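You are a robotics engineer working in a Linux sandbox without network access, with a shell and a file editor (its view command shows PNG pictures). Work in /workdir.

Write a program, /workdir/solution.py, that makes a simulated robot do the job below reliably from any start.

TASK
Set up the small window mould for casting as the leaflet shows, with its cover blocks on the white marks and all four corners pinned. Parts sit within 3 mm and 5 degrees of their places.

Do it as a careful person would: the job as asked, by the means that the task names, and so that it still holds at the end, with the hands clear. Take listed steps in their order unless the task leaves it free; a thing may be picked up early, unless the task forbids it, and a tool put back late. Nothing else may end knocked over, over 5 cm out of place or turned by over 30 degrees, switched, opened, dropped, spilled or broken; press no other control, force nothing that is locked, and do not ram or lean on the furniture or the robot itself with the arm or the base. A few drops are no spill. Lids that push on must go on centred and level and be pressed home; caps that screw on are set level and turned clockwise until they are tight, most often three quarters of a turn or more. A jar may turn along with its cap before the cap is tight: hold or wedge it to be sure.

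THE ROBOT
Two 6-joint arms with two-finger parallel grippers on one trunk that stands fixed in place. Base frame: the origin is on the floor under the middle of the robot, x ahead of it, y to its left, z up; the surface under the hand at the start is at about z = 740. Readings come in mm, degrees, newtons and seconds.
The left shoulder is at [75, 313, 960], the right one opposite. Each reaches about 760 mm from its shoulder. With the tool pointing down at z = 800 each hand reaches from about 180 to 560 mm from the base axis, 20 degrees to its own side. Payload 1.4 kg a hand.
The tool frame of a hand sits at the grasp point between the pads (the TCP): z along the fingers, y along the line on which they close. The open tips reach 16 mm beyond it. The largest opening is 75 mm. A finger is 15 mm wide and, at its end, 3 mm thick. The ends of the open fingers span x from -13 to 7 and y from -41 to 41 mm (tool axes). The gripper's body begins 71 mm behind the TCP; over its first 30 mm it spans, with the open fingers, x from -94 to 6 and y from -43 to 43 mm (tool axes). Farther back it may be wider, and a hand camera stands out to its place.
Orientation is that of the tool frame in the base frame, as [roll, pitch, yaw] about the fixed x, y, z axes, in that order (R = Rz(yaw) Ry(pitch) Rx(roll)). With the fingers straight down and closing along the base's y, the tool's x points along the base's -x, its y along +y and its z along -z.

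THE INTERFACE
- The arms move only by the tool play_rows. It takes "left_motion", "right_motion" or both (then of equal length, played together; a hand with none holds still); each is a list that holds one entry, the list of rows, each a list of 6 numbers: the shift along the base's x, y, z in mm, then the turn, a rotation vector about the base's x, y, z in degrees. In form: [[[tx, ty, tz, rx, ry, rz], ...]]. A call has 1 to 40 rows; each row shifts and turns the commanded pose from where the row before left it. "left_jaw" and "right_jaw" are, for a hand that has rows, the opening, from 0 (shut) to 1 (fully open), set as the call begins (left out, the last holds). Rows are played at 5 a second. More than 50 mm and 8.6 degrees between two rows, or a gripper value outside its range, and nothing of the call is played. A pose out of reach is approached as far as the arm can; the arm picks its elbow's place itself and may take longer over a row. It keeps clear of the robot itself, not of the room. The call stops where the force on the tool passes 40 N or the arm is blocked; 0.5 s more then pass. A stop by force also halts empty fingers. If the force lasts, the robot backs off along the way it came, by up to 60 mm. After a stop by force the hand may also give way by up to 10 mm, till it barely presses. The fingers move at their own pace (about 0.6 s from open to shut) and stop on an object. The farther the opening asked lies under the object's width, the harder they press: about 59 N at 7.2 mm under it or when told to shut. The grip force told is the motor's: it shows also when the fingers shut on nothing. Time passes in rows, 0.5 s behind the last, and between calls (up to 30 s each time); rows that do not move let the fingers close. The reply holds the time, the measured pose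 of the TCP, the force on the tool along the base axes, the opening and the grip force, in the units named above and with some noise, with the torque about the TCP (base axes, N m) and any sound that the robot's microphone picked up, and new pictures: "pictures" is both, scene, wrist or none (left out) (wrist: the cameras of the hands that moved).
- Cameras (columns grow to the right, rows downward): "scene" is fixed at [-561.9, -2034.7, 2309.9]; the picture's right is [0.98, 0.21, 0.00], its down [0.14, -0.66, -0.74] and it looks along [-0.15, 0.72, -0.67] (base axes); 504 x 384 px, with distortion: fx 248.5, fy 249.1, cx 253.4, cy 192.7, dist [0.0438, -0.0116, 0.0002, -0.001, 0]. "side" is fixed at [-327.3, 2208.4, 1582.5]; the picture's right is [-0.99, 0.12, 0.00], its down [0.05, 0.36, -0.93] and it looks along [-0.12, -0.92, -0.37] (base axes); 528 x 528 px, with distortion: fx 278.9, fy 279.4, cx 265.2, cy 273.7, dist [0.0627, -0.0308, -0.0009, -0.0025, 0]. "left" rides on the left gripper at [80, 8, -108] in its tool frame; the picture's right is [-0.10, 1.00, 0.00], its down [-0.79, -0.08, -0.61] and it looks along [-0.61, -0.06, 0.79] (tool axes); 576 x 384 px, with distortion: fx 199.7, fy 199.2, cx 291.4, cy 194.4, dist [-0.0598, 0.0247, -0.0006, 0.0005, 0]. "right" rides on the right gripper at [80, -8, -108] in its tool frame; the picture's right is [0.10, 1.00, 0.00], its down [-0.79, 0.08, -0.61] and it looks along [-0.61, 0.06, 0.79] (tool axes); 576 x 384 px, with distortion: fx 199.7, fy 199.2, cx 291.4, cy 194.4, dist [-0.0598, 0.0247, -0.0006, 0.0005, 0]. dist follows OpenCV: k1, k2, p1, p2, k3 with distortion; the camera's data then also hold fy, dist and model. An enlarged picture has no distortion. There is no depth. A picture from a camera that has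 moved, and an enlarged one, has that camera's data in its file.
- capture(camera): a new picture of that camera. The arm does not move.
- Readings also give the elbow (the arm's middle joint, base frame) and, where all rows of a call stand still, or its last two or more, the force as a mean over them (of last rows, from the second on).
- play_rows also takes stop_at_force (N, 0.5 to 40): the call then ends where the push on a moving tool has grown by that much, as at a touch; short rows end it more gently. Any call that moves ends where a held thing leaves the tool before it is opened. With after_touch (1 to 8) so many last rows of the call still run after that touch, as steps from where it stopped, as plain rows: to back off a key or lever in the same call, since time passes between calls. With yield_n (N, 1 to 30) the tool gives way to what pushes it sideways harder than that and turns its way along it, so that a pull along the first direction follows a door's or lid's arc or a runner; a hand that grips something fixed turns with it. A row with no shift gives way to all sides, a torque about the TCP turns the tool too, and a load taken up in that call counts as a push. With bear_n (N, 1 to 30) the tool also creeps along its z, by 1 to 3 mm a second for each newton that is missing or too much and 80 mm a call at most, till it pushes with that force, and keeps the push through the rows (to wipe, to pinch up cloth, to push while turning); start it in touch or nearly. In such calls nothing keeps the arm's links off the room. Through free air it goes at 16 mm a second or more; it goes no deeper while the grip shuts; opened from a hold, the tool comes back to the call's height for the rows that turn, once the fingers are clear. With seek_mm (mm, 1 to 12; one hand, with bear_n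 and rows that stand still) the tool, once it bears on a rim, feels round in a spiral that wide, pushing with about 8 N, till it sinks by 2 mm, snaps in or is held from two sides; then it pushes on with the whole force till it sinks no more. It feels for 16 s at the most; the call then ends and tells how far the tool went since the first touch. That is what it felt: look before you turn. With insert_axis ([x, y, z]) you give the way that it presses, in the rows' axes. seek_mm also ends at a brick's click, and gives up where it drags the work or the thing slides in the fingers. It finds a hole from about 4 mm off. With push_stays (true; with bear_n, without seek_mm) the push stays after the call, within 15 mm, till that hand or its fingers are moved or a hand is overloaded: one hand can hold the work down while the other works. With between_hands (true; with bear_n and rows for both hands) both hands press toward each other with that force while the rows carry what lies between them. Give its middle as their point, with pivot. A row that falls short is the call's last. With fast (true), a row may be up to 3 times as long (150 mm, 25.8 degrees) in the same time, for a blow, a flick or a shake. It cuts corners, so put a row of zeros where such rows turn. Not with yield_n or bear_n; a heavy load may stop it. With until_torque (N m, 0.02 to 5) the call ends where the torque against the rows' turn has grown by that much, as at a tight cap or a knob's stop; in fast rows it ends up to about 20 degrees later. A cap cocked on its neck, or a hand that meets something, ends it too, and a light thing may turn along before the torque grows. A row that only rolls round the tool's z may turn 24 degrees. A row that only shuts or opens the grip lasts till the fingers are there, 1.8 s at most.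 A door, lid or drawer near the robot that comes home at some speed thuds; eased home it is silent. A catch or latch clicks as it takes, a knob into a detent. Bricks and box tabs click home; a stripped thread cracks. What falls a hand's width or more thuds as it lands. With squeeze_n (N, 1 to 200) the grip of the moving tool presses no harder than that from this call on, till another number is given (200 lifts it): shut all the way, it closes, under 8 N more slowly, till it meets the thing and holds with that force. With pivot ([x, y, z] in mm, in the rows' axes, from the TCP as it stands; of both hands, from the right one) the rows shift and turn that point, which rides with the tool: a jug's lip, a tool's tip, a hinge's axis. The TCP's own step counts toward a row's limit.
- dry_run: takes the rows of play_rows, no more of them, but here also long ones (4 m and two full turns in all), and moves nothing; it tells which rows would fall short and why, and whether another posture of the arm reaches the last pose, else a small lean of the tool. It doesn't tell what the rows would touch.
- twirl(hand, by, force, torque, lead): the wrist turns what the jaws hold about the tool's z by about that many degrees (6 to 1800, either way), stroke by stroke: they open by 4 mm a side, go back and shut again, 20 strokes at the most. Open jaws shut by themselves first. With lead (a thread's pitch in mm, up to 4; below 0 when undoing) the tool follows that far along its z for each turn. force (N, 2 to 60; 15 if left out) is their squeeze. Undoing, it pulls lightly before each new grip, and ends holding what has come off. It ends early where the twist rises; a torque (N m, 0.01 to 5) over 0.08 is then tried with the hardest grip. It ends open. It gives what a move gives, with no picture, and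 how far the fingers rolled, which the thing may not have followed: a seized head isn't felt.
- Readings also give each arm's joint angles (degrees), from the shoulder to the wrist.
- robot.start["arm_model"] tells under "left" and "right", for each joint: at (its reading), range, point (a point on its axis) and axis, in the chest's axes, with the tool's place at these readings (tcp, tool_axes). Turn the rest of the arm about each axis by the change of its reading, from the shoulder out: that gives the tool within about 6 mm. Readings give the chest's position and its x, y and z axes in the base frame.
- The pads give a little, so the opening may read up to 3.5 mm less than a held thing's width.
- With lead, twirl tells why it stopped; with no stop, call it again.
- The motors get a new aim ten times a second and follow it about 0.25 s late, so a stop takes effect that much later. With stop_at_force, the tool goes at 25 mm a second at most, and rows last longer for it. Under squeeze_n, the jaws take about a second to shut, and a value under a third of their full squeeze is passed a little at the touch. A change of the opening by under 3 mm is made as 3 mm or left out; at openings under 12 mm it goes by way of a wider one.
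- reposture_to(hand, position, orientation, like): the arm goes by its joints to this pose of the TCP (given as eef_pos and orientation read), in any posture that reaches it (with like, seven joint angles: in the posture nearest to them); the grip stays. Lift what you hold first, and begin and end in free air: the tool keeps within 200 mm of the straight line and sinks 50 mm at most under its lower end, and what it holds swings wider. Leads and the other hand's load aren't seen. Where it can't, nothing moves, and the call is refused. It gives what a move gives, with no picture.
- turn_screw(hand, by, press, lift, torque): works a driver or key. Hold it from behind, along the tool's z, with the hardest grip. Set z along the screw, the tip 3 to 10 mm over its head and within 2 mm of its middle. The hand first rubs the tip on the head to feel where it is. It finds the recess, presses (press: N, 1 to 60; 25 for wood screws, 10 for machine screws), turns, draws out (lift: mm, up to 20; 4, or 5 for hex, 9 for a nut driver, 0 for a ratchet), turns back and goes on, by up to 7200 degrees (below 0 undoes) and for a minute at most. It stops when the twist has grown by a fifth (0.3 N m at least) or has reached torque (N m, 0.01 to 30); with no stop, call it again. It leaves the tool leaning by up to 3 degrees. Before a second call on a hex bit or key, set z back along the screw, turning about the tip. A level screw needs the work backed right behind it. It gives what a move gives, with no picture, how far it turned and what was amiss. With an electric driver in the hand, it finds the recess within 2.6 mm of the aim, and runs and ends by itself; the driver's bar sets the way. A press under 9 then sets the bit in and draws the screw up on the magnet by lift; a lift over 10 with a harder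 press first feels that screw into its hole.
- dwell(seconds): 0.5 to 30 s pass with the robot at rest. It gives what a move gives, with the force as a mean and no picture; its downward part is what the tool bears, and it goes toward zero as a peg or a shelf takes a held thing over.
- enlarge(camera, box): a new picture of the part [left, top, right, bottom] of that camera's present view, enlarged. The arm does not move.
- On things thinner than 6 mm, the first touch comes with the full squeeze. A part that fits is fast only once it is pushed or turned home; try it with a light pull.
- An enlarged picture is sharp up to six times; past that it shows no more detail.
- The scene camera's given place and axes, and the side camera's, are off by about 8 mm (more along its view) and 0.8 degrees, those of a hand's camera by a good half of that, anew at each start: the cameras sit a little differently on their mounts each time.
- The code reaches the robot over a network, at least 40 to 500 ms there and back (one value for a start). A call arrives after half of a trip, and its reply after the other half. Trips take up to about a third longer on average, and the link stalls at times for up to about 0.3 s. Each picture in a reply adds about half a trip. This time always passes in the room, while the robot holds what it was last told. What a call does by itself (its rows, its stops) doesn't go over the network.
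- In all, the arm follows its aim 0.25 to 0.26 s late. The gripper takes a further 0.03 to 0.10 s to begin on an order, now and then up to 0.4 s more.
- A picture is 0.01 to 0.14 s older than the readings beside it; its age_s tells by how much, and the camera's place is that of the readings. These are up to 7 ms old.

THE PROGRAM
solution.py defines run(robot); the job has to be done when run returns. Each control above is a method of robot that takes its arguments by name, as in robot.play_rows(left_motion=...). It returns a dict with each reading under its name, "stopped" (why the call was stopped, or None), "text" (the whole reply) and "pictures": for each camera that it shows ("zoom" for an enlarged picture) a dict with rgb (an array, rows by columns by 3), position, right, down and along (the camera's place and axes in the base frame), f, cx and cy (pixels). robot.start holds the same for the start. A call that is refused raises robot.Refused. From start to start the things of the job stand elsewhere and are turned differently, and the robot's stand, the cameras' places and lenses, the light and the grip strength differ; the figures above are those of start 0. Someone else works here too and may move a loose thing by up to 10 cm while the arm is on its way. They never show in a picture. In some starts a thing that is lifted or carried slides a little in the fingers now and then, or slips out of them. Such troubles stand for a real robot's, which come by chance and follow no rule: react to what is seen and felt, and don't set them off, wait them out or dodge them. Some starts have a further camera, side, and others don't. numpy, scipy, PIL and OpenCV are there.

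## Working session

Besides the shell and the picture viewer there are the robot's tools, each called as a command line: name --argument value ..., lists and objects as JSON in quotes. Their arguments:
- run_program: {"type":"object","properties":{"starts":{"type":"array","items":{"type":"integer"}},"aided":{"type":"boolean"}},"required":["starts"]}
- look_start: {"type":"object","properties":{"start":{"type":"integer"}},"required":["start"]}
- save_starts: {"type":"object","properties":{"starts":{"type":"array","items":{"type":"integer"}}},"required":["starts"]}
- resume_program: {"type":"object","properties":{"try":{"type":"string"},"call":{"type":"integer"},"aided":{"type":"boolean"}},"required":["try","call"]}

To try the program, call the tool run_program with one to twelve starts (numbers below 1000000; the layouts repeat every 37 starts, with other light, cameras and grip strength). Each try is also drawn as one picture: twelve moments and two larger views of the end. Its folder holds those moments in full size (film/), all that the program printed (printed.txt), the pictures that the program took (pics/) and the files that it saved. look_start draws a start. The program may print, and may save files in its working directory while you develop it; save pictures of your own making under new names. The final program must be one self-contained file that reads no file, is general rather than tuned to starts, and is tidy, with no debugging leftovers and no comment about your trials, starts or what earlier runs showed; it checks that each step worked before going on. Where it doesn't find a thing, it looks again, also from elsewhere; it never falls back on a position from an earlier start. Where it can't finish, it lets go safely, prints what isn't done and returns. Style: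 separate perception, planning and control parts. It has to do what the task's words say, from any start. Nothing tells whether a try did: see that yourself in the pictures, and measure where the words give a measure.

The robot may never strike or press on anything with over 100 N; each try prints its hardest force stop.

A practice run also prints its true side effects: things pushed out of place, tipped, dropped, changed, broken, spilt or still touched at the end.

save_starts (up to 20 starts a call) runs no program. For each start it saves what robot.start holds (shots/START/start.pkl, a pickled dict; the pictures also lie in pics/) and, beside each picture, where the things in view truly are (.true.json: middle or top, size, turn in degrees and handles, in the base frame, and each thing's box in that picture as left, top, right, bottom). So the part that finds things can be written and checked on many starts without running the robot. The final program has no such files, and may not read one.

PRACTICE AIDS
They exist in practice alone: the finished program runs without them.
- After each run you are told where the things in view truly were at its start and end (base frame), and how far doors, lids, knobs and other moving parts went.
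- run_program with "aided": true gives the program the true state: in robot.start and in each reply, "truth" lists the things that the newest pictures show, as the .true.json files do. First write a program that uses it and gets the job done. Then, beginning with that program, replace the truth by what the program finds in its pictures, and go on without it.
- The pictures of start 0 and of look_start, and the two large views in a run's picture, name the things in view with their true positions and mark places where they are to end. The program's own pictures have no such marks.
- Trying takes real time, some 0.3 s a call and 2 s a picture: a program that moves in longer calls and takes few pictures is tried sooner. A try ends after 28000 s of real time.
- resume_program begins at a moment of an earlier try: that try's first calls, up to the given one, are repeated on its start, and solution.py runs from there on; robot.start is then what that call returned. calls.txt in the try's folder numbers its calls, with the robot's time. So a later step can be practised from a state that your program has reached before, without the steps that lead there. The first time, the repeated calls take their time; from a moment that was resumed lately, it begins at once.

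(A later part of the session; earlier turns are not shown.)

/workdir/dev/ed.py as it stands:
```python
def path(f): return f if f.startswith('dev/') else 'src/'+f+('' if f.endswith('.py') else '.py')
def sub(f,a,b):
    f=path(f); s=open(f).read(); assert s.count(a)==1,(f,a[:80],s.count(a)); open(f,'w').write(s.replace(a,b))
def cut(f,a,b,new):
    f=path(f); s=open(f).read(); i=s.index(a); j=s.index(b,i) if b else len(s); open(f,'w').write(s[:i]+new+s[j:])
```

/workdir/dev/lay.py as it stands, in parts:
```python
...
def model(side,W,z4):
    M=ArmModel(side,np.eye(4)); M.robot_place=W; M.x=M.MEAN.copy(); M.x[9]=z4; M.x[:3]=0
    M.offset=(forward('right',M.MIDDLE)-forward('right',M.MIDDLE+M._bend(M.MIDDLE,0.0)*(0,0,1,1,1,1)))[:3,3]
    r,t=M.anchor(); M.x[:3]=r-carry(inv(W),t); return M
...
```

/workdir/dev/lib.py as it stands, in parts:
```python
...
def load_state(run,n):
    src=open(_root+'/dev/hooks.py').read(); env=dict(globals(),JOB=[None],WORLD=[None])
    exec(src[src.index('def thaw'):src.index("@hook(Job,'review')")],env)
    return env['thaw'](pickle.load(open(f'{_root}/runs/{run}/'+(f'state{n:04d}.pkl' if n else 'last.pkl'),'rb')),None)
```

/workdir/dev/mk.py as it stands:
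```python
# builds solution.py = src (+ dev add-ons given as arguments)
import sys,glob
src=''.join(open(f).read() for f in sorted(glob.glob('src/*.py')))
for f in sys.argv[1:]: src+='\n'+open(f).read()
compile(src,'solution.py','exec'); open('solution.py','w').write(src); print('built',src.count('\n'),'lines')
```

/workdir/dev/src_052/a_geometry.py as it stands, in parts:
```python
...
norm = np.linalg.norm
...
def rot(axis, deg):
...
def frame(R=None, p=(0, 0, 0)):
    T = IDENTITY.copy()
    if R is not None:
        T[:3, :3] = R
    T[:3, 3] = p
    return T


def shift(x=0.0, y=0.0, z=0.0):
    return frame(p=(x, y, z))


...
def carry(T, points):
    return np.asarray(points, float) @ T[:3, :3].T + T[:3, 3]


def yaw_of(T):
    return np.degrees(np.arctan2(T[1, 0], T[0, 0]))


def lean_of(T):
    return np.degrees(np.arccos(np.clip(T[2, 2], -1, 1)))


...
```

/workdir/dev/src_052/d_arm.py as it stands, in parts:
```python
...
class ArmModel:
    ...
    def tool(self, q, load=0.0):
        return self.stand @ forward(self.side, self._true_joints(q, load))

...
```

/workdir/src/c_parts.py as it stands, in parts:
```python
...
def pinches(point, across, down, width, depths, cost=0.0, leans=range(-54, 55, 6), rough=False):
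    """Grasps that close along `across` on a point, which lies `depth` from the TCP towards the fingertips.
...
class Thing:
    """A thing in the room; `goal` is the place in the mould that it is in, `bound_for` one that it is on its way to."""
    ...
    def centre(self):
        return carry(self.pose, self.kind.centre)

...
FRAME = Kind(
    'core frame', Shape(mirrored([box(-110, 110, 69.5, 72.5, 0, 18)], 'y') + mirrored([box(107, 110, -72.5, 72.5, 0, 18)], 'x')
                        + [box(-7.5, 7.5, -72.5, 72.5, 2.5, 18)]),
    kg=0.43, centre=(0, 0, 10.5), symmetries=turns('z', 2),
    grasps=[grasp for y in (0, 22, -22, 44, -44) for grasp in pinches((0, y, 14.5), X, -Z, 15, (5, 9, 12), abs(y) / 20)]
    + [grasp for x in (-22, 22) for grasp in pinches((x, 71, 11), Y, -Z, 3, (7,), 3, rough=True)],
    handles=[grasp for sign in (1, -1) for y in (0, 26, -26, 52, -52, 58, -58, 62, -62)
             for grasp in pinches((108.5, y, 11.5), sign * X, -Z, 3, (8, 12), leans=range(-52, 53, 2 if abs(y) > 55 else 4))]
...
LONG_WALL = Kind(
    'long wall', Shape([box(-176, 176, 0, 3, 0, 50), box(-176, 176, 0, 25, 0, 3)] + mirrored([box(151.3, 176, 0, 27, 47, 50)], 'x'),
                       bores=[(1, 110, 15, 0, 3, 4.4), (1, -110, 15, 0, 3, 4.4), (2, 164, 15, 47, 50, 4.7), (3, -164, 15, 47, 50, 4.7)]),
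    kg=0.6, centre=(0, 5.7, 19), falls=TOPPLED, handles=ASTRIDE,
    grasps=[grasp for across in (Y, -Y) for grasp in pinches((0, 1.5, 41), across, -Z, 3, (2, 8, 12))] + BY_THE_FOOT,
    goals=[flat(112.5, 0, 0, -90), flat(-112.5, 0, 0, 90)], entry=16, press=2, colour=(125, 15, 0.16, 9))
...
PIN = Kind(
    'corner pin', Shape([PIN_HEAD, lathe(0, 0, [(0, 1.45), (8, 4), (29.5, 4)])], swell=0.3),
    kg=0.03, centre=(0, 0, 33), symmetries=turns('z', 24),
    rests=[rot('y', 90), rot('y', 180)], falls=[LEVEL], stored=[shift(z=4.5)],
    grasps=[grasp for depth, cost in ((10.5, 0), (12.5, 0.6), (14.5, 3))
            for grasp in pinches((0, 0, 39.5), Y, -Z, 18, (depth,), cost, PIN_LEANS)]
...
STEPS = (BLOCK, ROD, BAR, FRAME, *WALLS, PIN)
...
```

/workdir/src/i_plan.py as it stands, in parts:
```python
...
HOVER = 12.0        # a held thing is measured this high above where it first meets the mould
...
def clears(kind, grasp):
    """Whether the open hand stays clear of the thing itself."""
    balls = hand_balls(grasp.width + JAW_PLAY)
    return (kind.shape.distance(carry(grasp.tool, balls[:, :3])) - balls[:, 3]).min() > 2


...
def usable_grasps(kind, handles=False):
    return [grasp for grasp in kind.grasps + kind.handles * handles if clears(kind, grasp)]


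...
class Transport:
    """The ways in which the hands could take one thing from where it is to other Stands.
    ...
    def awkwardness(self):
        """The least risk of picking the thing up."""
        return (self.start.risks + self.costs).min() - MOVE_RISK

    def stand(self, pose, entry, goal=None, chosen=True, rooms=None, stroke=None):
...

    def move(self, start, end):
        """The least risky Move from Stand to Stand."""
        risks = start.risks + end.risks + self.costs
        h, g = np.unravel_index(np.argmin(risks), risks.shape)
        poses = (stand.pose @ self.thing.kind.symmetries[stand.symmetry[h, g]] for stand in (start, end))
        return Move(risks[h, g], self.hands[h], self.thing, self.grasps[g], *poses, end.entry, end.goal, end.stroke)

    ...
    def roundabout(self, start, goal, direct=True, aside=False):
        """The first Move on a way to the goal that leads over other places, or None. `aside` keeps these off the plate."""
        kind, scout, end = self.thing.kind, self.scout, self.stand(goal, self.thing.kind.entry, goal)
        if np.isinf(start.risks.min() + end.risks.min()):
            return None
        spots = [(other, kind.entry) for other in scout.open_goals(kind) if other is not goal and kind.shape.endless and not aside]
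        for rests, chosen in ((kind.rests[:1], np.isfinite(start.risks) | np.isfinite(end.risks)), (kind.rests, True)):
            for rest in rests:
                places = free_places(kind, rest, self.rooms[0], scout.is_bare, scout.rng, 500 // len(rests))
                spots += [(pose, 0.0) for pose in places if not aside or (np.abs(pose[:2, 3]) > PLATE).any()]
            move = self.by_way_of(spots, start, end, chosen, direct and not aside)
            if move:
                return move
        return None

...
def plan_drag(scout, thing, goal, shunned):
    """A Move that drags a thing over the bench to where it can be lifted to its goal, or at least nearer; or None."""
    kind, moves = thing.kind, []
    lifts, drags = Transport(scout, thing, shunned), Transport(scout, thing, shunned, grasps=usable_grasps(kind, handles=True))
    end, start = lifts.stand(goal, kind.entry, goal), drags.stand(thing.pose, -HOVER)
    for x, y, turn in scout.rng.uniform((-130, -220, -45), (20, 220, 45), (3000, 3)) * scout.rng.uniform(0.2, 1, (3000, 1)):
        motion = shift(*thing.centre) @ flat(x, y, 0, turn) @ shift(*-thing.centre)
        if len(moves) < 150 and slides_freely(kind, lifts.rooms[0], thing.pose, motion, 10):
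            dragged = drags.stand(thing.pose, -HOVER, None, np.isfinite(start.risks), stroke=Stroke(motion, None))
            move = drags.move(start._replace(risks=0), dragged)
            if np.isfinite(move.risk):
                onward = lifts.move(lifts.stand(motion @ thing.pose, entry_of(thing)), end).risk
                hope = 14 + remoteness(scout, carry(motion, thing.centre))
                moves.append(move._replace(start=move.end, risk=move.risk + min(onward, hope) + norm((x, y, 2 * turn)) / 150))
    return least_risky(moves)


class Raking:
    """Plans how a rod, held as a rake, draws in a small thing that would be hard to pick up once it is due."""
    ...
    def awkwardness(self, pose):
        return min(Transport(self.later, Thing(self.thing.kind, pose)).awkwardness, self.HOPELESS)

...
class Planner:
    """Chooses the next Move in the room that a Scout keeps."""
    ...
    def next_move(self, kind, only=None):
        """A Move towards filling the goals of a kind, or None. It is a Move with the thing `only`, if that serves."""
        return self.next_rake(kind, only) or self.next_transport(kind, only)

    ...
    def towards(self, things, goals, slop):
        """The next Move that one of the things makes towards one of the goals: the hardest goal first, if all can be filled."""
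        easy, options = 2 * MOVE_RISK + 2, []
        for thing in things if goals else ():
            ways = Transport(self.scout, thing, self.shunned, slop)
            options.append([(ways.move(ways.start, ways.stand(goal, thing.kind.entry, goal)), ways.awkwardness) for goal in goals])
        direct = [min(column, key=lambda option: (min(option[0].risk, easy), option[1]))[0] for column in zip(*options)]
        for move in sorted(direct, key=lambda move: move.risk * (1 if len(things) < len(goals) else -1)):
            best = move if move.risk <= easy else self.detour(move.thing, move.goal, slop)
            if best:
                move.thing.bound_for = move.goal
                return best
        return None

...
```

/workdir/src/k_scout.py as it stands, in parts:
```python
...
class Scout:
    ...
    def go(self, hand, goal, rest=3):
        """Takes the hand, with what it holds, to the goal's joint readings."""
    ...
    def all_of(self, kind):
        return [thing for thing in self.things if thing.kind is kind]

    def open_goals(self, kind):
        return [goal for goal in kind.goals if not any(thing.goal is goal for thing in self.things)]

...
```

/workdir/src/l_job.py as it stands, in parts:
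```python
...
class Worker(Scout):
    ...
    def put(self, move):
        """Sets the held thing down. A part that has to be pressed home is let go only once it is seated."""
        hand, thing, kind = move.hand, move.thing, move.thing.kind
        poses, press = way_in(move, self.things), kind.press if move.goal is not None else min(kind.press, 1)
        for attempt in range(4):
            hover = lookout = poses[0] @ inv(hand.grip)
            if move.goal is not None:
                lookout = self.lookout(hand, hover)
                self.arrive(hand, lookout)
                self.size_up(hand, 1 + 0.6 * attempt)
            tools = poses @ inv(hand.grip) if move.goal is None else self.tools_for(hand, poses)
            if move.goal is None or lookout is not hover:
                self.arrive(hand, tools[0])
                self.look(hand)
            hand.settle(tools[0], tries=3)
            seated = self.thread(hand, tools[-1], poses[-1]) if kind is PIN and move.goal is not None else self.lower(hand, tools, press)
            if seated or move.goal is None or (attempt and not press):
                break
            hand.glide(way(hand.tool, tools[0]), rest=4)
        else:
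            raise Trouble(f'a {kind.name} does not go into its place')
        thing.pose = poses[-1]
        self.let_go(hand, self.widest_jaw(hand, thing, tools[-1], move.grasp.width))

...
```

```bash
cd /workdir && export OMP_NUM_THREADS=1 && cat > dev/t18.py <<'EOF'
import sys; sys.path.insert(0,'dev')
from lib import *
for r,n in (('051_start164',1034),('051_start53',1116)):
    J=load_state(r,n); print(r,[h.model.shoulder_place for h in J.hands],[h.model.offset for h in J.hands])
    print([(t.kind.name[:6],t.centre[:2].round()) for t in J.things if t.goal is None and t.kind in STEPS])
    w=[t for t in J.all_of(LONG_WALL) if t.goal is None][0]; T=Transport(J,w); g=LONG_WALL.goals[0]
    for a in (0,4,8,10,12,14,16,20):
        e=T.stand(g@frame(rot('x',a)),LONG_WALL.entry,g); m=T.move(T.start,e)
        print(a,carry(e.pose,(0,0,50)),e.risks.min(1),round(m.risk,1),m.hand.side,round(180-lean_of(m.end@m.grasp.tool)))
EOF
python dev/t18.py
```

```text
051_start164 [array([-419.69,  202.07,  215.59]), array([-413.85, -401.33,  213.19])] [array([ 0.11, -3.52,  0.13]), array([ 6.47, -0.84,  0.27])]
[('short ', array([-41., 217.])), ('short ', array([-42., 431.])), ('corner', array([266., 182.])), ('corner', array([  5., 287.])), ('corner', array([178., 446.])), ('corner', array([173., 113.]))]Traceback (most recent call last):
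  File "/workdir/dev/t18.py", line 6, in <module>
    w=[t for t in J.all_of(LONG_WALL) if t.goal is None][0]; T=Transport(J,w); g=LONG_WALL.goals[0]
      ~~~~~~~~~~~~~~~~~~~~~~~~~~~~~~~~~~~~~~~~~~~~~~~~~~^^^
IndexError: list index out of range
```

```bash
cd /workdir && export OMP_NUM_THREADS=1 && sed -i "s/('051_start164',1034)/('051_start164',998)/; s/w=\[t for t in J.all_of(LONG_WALL) if t.goal is None\]\[0\]; T=Transport(J,w); g=LONG_WALL.goals\[0\]/w=max(J.all_of(LONG_WALL),key=lambda t:t.centre[1]); T=Transport(J,w); g=LONG_WALL.goals[0]; print(T.start.risks.min(1),[Transport(J,t).awkwardness for t in J.all_of(PIN)])/" dev/t18.py && python dev/t18.py
```

```text
051_start164 [array([-419.71,  202.09,  215.22]), array([-413.95, -401.38,  213.3 ])] [array([-0.02, -3.51, -0.28]), array([ 6.29, -0.82,  0.14])]
[('long w', array([ 48., 541.])), ('long w', array([ 15., 351.])), ('short ', array([-41., 217.])), ('short ', array([-42., 431.])), ('corner', array([266., 182.])), ('corner', array([  5., 287.])), ('corner', array([178., 446.])), ('corner', array([173., 113.]))]
[0.17  inf] [np.float64(inf), np.float64(1.60870967362629), np.float64(inf), np.float64(1.8493386755021364)]
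0 [112.5   0.   50. ] [inf inf] inf left 42
4 [109.01  -0.    49.88] [0.16  inf] inf left 42
8 [105.54  -0.    49.51] [0.1 inf] inf left 43
10 [103.82  -0.    49.24] [0.11  inf] inf left 43
12 [102.1   -0.    48.91] [0.09  inf] inf left 43
14 [100.4   -0.    48.51] [0.08  inf] inf left 44
16 [98.72 -0.   48.06] [0.08 0.5 ] inf left 44
20 [95.4  -0.   46.98] [0.13 0.49] inf left 46
051_start53 [array([-419.75,  202.4 ,  214.43]), array([-413.86, -401.4 ,  213.57])] [array([-0.13, -3.26, -0.85]), array([ 6.73, -0.72,  0.87])]
[('long w', array([ 49., 545.])), ('long w', array([ 16., 353.])), ('short ', array([-42., 216.])), ('short ', array([-42., 429.])), ('core f', array([264., -68.])), ('corner', array([264., 182.])), ('corner', array([  5., 285.])), ('corner', array([178., 447.])), ('corner', array([188., 116.]))]
[0.18  inf] [np.float64(inf), np.float64(1.6228113528982773), np.float64(7.413428353795071), np.float64(1.9785289454327035)]
0 [112.5   0.   50. ] [inf inf] inf left 42
4 [109.01  -0.    49.88] [0.15  inf] inf left 42
8 [105.54  -0.    49.51] [0.11  inf] inf left 43
10 [103.82  -0.    49.24] [0.11  inf] inf left 43
12 [102.1   -0.    48.91] [0.09  inf] inf left 43
14 [100.4   -0.    48.51] [0.09  inf] inf left 44
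16 [98.72 -0.   48.06] [0.09 0.52] inf left 44
20 [95.4  -0.   46.98] [0.12 0.37] inf left 46
```

```bash
cd /workdir && export OMP_NUM_THREADS=1 && cat > dev/t19.py <<'EOF'
import sys; sys.path.insert(0,'dev')
from lib import *
for r,n in (('051_start164',899),('051_start53',1116)):
    J=load_state(r,n); f=J.all_of(FRAME)[0]; print(r,f.centre,yaw_of(f.pose))
    T=Transport(J,f,grasps=usable_grasps(FRAME,handles=True)); print(' now',T.stand(f.pose,-HOVER).risks.min(1))
    for z,depth,spin,tilt in ((11.5,12,0,0),(14,12,0,0),(14,13.5,0,0),(11.5,13,0,0),(13,12,8,0),(13,12,-8,0),(13,12,15,0),(13,12,-15,0)):
        G=[g._replace(tool=shift(108.5,y,z)@frame(rot('z',spin))@shift(-108.5,-y,-z)@g.tool,width=3+abs(spin)/4) for sign in (1,-1) for y in (52,-52,58,-58,62,-62) for g in pinches((108.5,y,z),sign*X,-Z,3,(depth,),leans=range(-64,65,2))]
        G=[g for g in G if clears(FRAME,g)]
        T=Transport(J,f,grasps=G); s=T.stand(f.pose,-HOVER); 
        print(' ',z,depth,spin,len(G),s.risks.min(1),np.isfinite(s.risks).sum(1),[ (round(180-lean_of(G[i].tool)),G[i].tool[1,3].round()) for i in s.risks.argmin(1)])
    p=min(J.all_of(PIN),key=lambda t:norm(t.centre[:2]-(266,182))); R=Raking(J,p); print(' pin',p.centre,p.pose[:2,2],R.awkwardness(p.pose),Transport(R.later,Thing(PIN,p.pose),nipping=True).awkwardness)
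EOF
python dev/t19.py; grep -v "^    " runs/051_start53/log.txt | grep -i "stock corner\|stock cover\|rake\|^MOVE.*rod" | cut -c1-200 | head -30
```

```text
051_start164 [264.02 -68.61   5.5 ] 86.35075313170306
 now [ inf 2.39]
  11.5 12 0 210 [inf inf] [0 0] [(38, np.float64(60.0)), (38, np.float64(60.0))]
  14 12 0 228 [inf inf] [0 0] [(38, np.float64(60.0)), (38, np.float64(60.0))]
  14 13.5 0 274 [1.03 0.53] [1 1] [(40, np.float64(61.0)), (44, np.float64(-62.0))]
  11.5 13 0 218 [inf inf] [0 0] [(34, np.float64(60.0)), (34, np.float64(60.0))]
  13 12 8 212 [inf inf] [0 0] [(48, np.float64(61.0)), (48, np.float64(61.0))]
  13 12 -8 212 [inf inf] [0 0] [(34, np.float64(59.0)), (34, np.float64(59.0))]
  13 12 15 182 [inf inf] [0 0] [(50, np.float64(61.0)), (50, np.float64(61.0))]
  13 12 -15 182 [inf inf] [0 0] [(34, np.float64(59.0)), (34, np.float64(59.0))]
 pin [266.19 182.08   3.85] [ 0.94 -0.35] 4.854617151359266 4.854617151359266
051_start53 [264.42 -68.45   5.5 ] 86.41415946954291
 now [ inf 2.42]
  11.5 12 0 210 [inf inf] [0 0] [(38, np.float64(60.0)), (38, np.float64(60.0))]
  14 12 0 228 [inf inf] [0 0] [(38, np.float64(60.0)), (38, np.float64(60.0))]
  14 13.5 0 274 [1.13 0.62] [1 1] [(40, np.float64(61.0)), (44, np.float64(-62.0))]
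  11.5 13 0 218 [inf inf] [0 0] [(34, np.float64(60.0)), (34, np.float64(60.0))]
  13 12 8 212 [inf inf] [0 0] [(48, np.float64(61.0)), (48, np.float64(61.0))]
  13 12 -8 212 [inf inf] [0 0] [(34, np.float64(59.0)), (34, np.float64(59.0))]
  13 12 15 182 [inf inf] [0 0] [(50, np.float64(61.0)), (50, np.float64(61.0))]
  13 12 -15 182 [inf inf] [0 0] [(34, np.float64(59.0)), (34, np.float64(59.0))]
 pin [264.33 181.67   3.85] [ 0.93 -0.37] 4.852151565145611 4.852151565145611
  stock corner pin [((318.0), (151.0), (0.9), (0.83)), ((264.0), (182.0), (0.89), (0.78)), ((5.0), (285.0), (0.66), (0.69)), ((178.0), (447.0), (0.64), (0.7))] 
  stock cover block [((219.0), (-442.0), (0.88), (0.87)), ((52.0), (-464.0), (0.86), (0.8)), ((174.0), (-460.0), (0.73), (0.88)), ((288.0), (-267.0), (0.78), (0.74))] 
MOVE 360 ribbed rod right risk8.4 [ -35. -374.] lean6 -> [ 289. -373.] lean59 RAKE cover block [ 289. -266.] by [-149.   43.] grip[-0.5  0.   9. ] askew0
  stock cover block [((150.0), (-243.0), (0.91), (0.91))] FALLEN
MOVE 451 ribbed rod left risk25.8 [ -37. -376.] lean34 -> [308. 238.] lean57 RAKE corner pin [320. 151.] by [-141.  -50.] grip[95.6  0.  36.6] askew0
  stock corner pin [((305.0), (156.0), (0.98), (0.85))] FALLEN
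MOVE 518 ribbed rod left risk12.4 [ -34. -384.] lean37 -> [280. 248.] lean41 RAKE corner pin [303. 156.] by [-133.  -61.] grip[90.9  0.  49.7] askew0
  stock corner pin [((282.0), (165.0), (0.81), (0.82)), ((261.0), (165.0), (0.67), (0.86))] FALLEN
MOVE 586 ribbed rod left risk10.7 [ -34. -393.] lean38 -> [258. 255.] lean41 RAKE corner pin [285. 164.] by [-120.  -61.] grip[90.9  0.  49.7] askew0
  stock corner pin [((260.0), (158.0), (0.9), (0.94))] FALLEN
MOVE 652 ribbed rod left risk15.5 [ -34. -393.] lean35 -> [251. 245.] lean43 RAKE corner pin [261. 158.] by [-92. -30.] grip[95.6  0.  36.6] askew0
  stock corner pin [((183.0), (136.0), (0.99), (0.91))] FALLEN
MOVE 720 ribbed rod left risk13.1 [ -34. -398.] lean53 -> [ 89. 179.] lean25 RAKE corner pin [183. 136.] by [ -5. -35.] grip[-0.5  0.  13. ] askew0
  stock corner pin [((187.0), (115.0), (0.91), (0.94))] FALLEN
MOVE 776 ribbed rod left risk4.3 [ 4. 65.] lean0 -> [-92.   0.] lean0 goal grip[-0.5  0.   9. ] askew0
MOVE 812 ribbed rod left risk8.4 [ -32. -414.] lean55 -> [92.  0.] lean36 goal grip[-0.5  0.  13. ] askew0
MOVE 857 ribbed rod left risk16.6 [91.  0.] lean6 -> [-174.   -7.] lean6 stage grip[-0.5  0.  13. ] askew0
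MOVE 927 ribbed rod left risk7.2 [-174.   -6.] lean12 -> [92.  0.] lean12 goal grip[-0.5  0.  13. ] askew0
```

```bash
cd /workdir && export OMP_NUM_THREADS=1 && cat > dev/t19.py <<'EOF'
import sys; sys.path.insert(0,'dev')
from lib import *
r,n='051_start53',1116
J=load_state(r,n); f=J.all_of(FRAME)[0]; print(r,f.centre,yaw_of(f.pose))
for z,depth in ((11.5,8),(11.5,12),(14,12),(14,13.5)):
    row=f'{z} {depth}:'
    for y0 in (20,26,32,38,44,50,56,62):
        G=[g for sign in (1,-1) for y in (y0,-y0) for g in pinches((108.5,y,z),sign*X,-Z,3,(depth,),leans=range(-64,65,2))]
        G=[g for g in G if clears(FRAME,g)]
        T=Transport(J,f,grasps=G); s=T.stand(f.pose,-HOVER); h=s.risks.min(1).argmin()
        row+=f'  y{y0} max{max(round(180-lean_of(g.tool)) for g in G)} {s.risks.min(1).round(1)}'
    print(row)
for g in (FRAME.goals[0],):
    L=Transport(J,f); print('goal',L.stand(g,FRAME.entry,g).risks.min(1))
EOF
python dev/t19.py
```

```text
051_start53 [264.42 -68.45   5.5 ] 86.41415946954291Traceback (most recent call last):
  File "/workdir/dev/t19.py", line 11, in <module>
    row+=f'  y{y0} max{max(round(180-lean_of(g.tool)) for g in G)} {s.risks.min(1).round(1)}'
                       ~~~^^^^^^^^^^^^^^^^^^^^^^^^^^^^^^^^^^^^^^^
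ValueError: max() iterable argument is empty
```

```bash
cd /workdir && export OMP_NUM_THREADS=1 && sed -i 's/        T=Transport(J,f,grasps=G); s=/        if not G: continue\n        T=Transport(J,f,grasps=G); s=/' dev/t19.py && python dev/t19.py
```

```text
051_start53 [264.42 -68.45   5.5 ] 86.41415946954291
11.5 8:  y20 max64 [inf inf]  y26 max64 [inf inf]  y32 max64 [inf  2.]  y38 max64 [inf 1.3]  y44 max64 [inf  1.]  y50 max64 [inf inf]  y56 max64 [inf inf]
11.5 12:  y20 max64 [inf inf]  y26 max64 [inf 2.4]  y32 max64 [inf 0.7]  y38 max64 [inf 0.6]  y44 max64 [inf 0.5]  y50 max64 [inf inf]  y56 max64 [inf inf]
14 12:  y20 max64 [inf inf]  y26 max64 [inf  1.]  y32 max64 [inf 0.6]  y38 max64 [inf 0.4]  y44 max64 [inf 0.4]  y50 max64 [inf 0.4]  y56 max64 [inf inf]
14 13.5:  y20 max64 [inf 2.8]  y26 max64 [inf 0.8]  y32 max64 [inf 0.5]  y38 max64 [inf 0.4]  y44 max64 [inf 0.4]  y50 max64 [inf 1.3]  y56 max64 [inf inf]  y62 max64 [inf inf]
goal [0.03 0.14]
```

```bash
cd /workdir && export OMP_NUM_THREADS=1 && cat > dev/ee.py <<'EOF'
from ed import *
sub('c_parts',"for y in (0, 26, -26, 52, -52, 58, -58, 62, -62)","for y in np.r_[0, np.outer((1, -1), (26, 36, 44, 52, 58, 62)).ravel()]")
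sub('i_plan','''    def move(self, start, end):
''','''    def arrival(self, goal):
        """The Stand in a goal. A long wall that is out of reach there comes down leaning inward, and rights itself once let go."""
        kind = self.thing.kind
        upright = self.stand(goal, kind.entry, goal)
        return self.stand(goal @ frame(rot('x', 5)), kind.entry, goal) if kind is LONG_WALL and upright.risks.min() > 3 else upright

    def move(self, start, end):
''')
sub('i_plan',"kind, scout, end = self.thing.kind, self.scout, self.stand(goal, self.thing.kind.entry, goal)","kind, scout, end = self.thing.kind, self.scout, self.arrival(goal)")
sub('i_plan',"ways.stand(goal, thing.kind.entry, goal)), ways.awkwardness)","ways.arrival(goal)), ways.awkwardness)")
sub('i_plan',"end, start = lifts.stand(goal, kind.entry, goal), ","end, start = lifts.arrival(goal), ")
sub('l_job',"""        thing.pose = poses[-1]
""","""        thing.pose = move.goal if kind is LONG_WALL and move.goal is not None else poses[-1]
""")
EOF
python dev/ee.py && cat > dev/t20.py <<'EOF'
import sys; sys.path.insert(0,'dev')
from lib import *
for r,n in (('051_start53',1116),('051_start164',899)):
    J=load_state(r,n); P=Planner(J); print(r)
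    for _ in range(22):
        kind=next((k for k in STEPS if J.open_goals(k)),None)
        if kind is None: break
        t0=time.time(); m=P.next_move(kind)
        if m is None: print('  NONE',kind.name,f'{time.time()-t0:.0f}s'); break
        t=m.thing; c=t.centre; t.pose=m.stroke.motion@t.pose if m.stroke else m.end; t.goal=m.goal
        if m.goal is not None: t.pose=m.goal
        print(f'  {t.kind.name} {m.hand.side} r{m.risk:.1f} {c[:2].round()}->{t.centre[:2].round()} yaw{yaw_of(t.pose):.0f} tilt{lean_of(m.end):.0f} lean{180-lean_of(m.start@m.grasp.tool):.0f}/{180-lean_of(m.end@m.grasp.tool):.0f}','DRAG' if m.stroke else 'goal' if m.goal is not None else 'stage',f'{time.time()-t0:.0f}s',flush=True)
EOF
python dev/t20.py
```

```text
051_start53
  core frame right r12.3 [264. -68.]->[ 248. -134.] yaw98 tilt0 lean48/48 DRAG 6s
  core frame right r7.0 [ 248. -134.]->[0. 0.] yaw90 tilt0 lean48/48 goal 0s
  long wall left r3.9 [ 16. 353.]->[118.   0.] yaw-90 tilt5 lean36/36 goal 0s
  long wall left r3.7 [ 49. 545.]->[-118.    0.] yaw90 tilt0 lean30/30 goal 0s
  short wall left r9.3 [-42. 216.]->[ 91. 377.] yaw-90 tilt0 lean12/12 stage 1s
  short wall left r3.7 [ 91. 377.]->[  -0. -158.] yaw180 tilt0 lean36/36 goal 0s
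  short wall left r3.3 [-42. 429.]->[  0. 158.] yaw0 tilt0 lean0/0 goal 0s
  corner pin left r12.6 [  5. 285.]->[ 30. 265.] yaw90 tilt90 lean0/0 stage 2s
  corner pin left r6.6 [ 30. 265.]->[128. 164.] yaw0 tilt0 lean28/62 goal 0s
  corner pin left r16.4 [188. 116.]->[-24. 289.] yaw-138 tilt90 lean37/34 stage 2s
  corner pin left r6.5 [-24. 289.]->[ 128. -164.] yaw0 tilt0 lean34/56 goal 0s
  corner pin left r16.2 [178. 447.]->[ -8. 248.] yaw-63 tilt90 lean30/0 stage 2s
  corner pin left r6.4 [ -8. 248.]->[-128.  164.] yaw0 tilt0 lean50/40 goal 0s
  corner pin left r18.3 [264. 182.]->[-67. 401.] yaw120 tilt90 lean42/40 stage 2s
  corner pin left r6.5 [-67. 401.]->[-128. -164.] yaw0 tilt0 lean34/56 goal 0s
051_start164
  core frame right r12.3 [264. -69.]->[ 267. -159.] yaw107 tilt0 lean48/48 DRAG 6s
  core frame right r6.9 [ 267. -159.]->[0. 0.] yaw90 tilt0 lean54/54 goal 0s
  long wall left r3.9 [ 15. 351.]->[118.   0.] yaw-90 tilt5 lean36/36 goal 0s
  long wall left r3.6 [ 48. 541.]->[-118.    0.] yaw90 tilt0 lean30/30 goal 0s
  short wall left r9.0 [-41. 217.]->[-104.  335.] yaw143 tilt0 lean12/12 stage 1s
  short wall left r3.5 [-104.  335.]->[  -0. -158.] yaw180 tilt0 lean30/30 goal 0s
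  short wall left r3.3 [-42. 431.]->[  0. 158.] yaw0 tilt0 lean0/0 goal 0s
  corner pin left r12.6 [  5. 287.]->[ 47. 276.] yaw104 tilt90 lean0/0 stage 2s
  corner pin left r6.5 [ 47. 276.]->[128. 164.] yaw0 tilt0 lean42/48 goal 0s
  corner pin left r14.9 [173. 113.]->[-18. 285.] yaw-140 tilt90 lean28/28 stage 2s
  corner pin left r6.5 [-18. 285.]->[ 128. -164.] yaw0 tilt0 lean34/56 goal 0s
  corner pin left r16.2 [178. 446.]->[  3. 250.] yaw-63 tilt90 lean30/0 stage 2s
  corner pin left r6.4 [  3. 250.]->[-128.  164.] yaw0 tilt0 lean50/40 goal 0s
  corner pin left r18.0 [266. 182.]->[-68. 499.] yaw-44 tilt90 lean52/50 stage 2s
  corner pin left r6.6 [-68. 499.]->[-128. -164.] yaw0 tilt0 lean28/62 goal 0s
```

```bash
cd /workdir && export OMP_NUM_THREADS=1 && cat > dev/ee.py <<'EOF'
from ed import *
sub('i_plan','''        kind = self.thing.kind
        upright = self.stand(goal, kind.entry, goal)
        return self.stand(goal @ frame(rot('x', 5)), kind.entry, goal) if kind is LONG_WALL and upright.risks.min() > 3 else upright
''','''        kind = self.thing.kind
        stands = [self.stand(goal @ frame(rot('x', lean)), kind.entry, goal) for lean in ((0, 5) if kind is LONG_WALL else (0,))]
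        return min(stands, key=lambda stand: stand.risks.min() + lean_of(stand.pose) / 2)
''')
EOF
python dev/ee.py && python dev/t20.py | grep "long wall\|NONE\|frame" && python dev/mk.py dev/hooks.py && sed -n 70,135p dev/hooks.py | cut -c1-220 | grep -n "dev\b"
```

```text
  core frame right r12.3 [264. -68.]->[ 248. -134.] yaw98 tilt0 lean48/48 DRAG 6s
  core frame right r7.0 [ 248. -134.]->[0. 0.] yaw90 tilt0 lean48/48 goal 0s
  long wall left r3.9 [ 16. 353.]->[118.   0.] yaw-90 tilt5 lean36/36 goal 0s
  long wall left r3.7 [ 49. 545.]->[-118.    0.] yaw90 tilt0 lean30/30 goal 0s
  core frame right r12.3 [264. -69.]->[ 267. -159.] yaw107 tilt0 lean48/48 DRAG 6s
  core frame right r6.9 [ 267. -159.]->[0. 0.] yaw90 tilt0 lean54/54 goal 0s
  long wall left r3.9 [ 15. 351.]->[118.   0.] yaw-90 tilt5 lean36/36 goal 0s
  long wall left r3.6 [ 48. 541.]->[-118.    0.] yaw90 tilt0 lean30/30 goal 0s
built 3122 lines
44:    if sum(self.setbacks.values())>DEV_SETBACKS or SPY[0].n>DEV_CALLS: raise RuntimeError('dev limit')
```

```bash
cd /workdir && grep -n "DEV_SETBACKS\|DEV_CALLS" dev/hooks.py | cut -c1-200; tail -14 dev/hooks.py | cut -c1-200
```

```text
113:    if sum(self.setbacks.values())>DEV_SETBACKS or SPY[0].n>DEV_CALLS: raise RuntimeError('dev limit')
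119:DEV_SETBACKS=24; DEV_CALLS=2000
DEV_SETBACKS=24; DEV_CALLS=2000
_run=run; PROFILE=False
def run(robot):
    import cProfile; prof=cProfile.Profile(time.process_time) if PROFILE else cProfile.Profile(); PROFILE and prof.enable()
    t0=time.process_time(); spy=SPY[0]=Spy(robot)
    with open('log.txt','w',buffering=1) as f, contextlib.redirect_stdout(f):
        try: (globals().get('experiment') or _run)(spy)
        except Exception as e: print('EXC',repr(e),[f'{x.name}:{x.lineno}' for x in traceback.extract_tb(e.__traceback__) if x.name not in('_','<lambda>')])
        finally:
            J=JOB[0]; print('calls',spy.n,'t',spy.t,'cpu',round(time.process_time()-t0),'placed',sum(t.goal is not None for t in J.things))
            prof.disable(); prof.dump_stats('prof.out'); print('wall',{k:round(v) for k,v in WALL.items()})
            pickle.dump(freeze(J),open('last.pkl','wb'))
            pickle.dump(dict(shots=DATA,calls=CALLS,routes=ROUTES,models={h.side:h.model.__dict__ for h in J.hands},things=state(),world=WORLD[0]),open('data.pkl','wb'))
    print(''.join(open('log.txt').readlines()[-3:]))
```

```bash
cd /workdir && sed -i 's/DEV_CALLS=2000/DEV_CALLS=1600/' dev/hooks.py && python dev/mk.py dev/hooks.py && cp -r src dev/src_053
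```

```text
built 3122 lines
```

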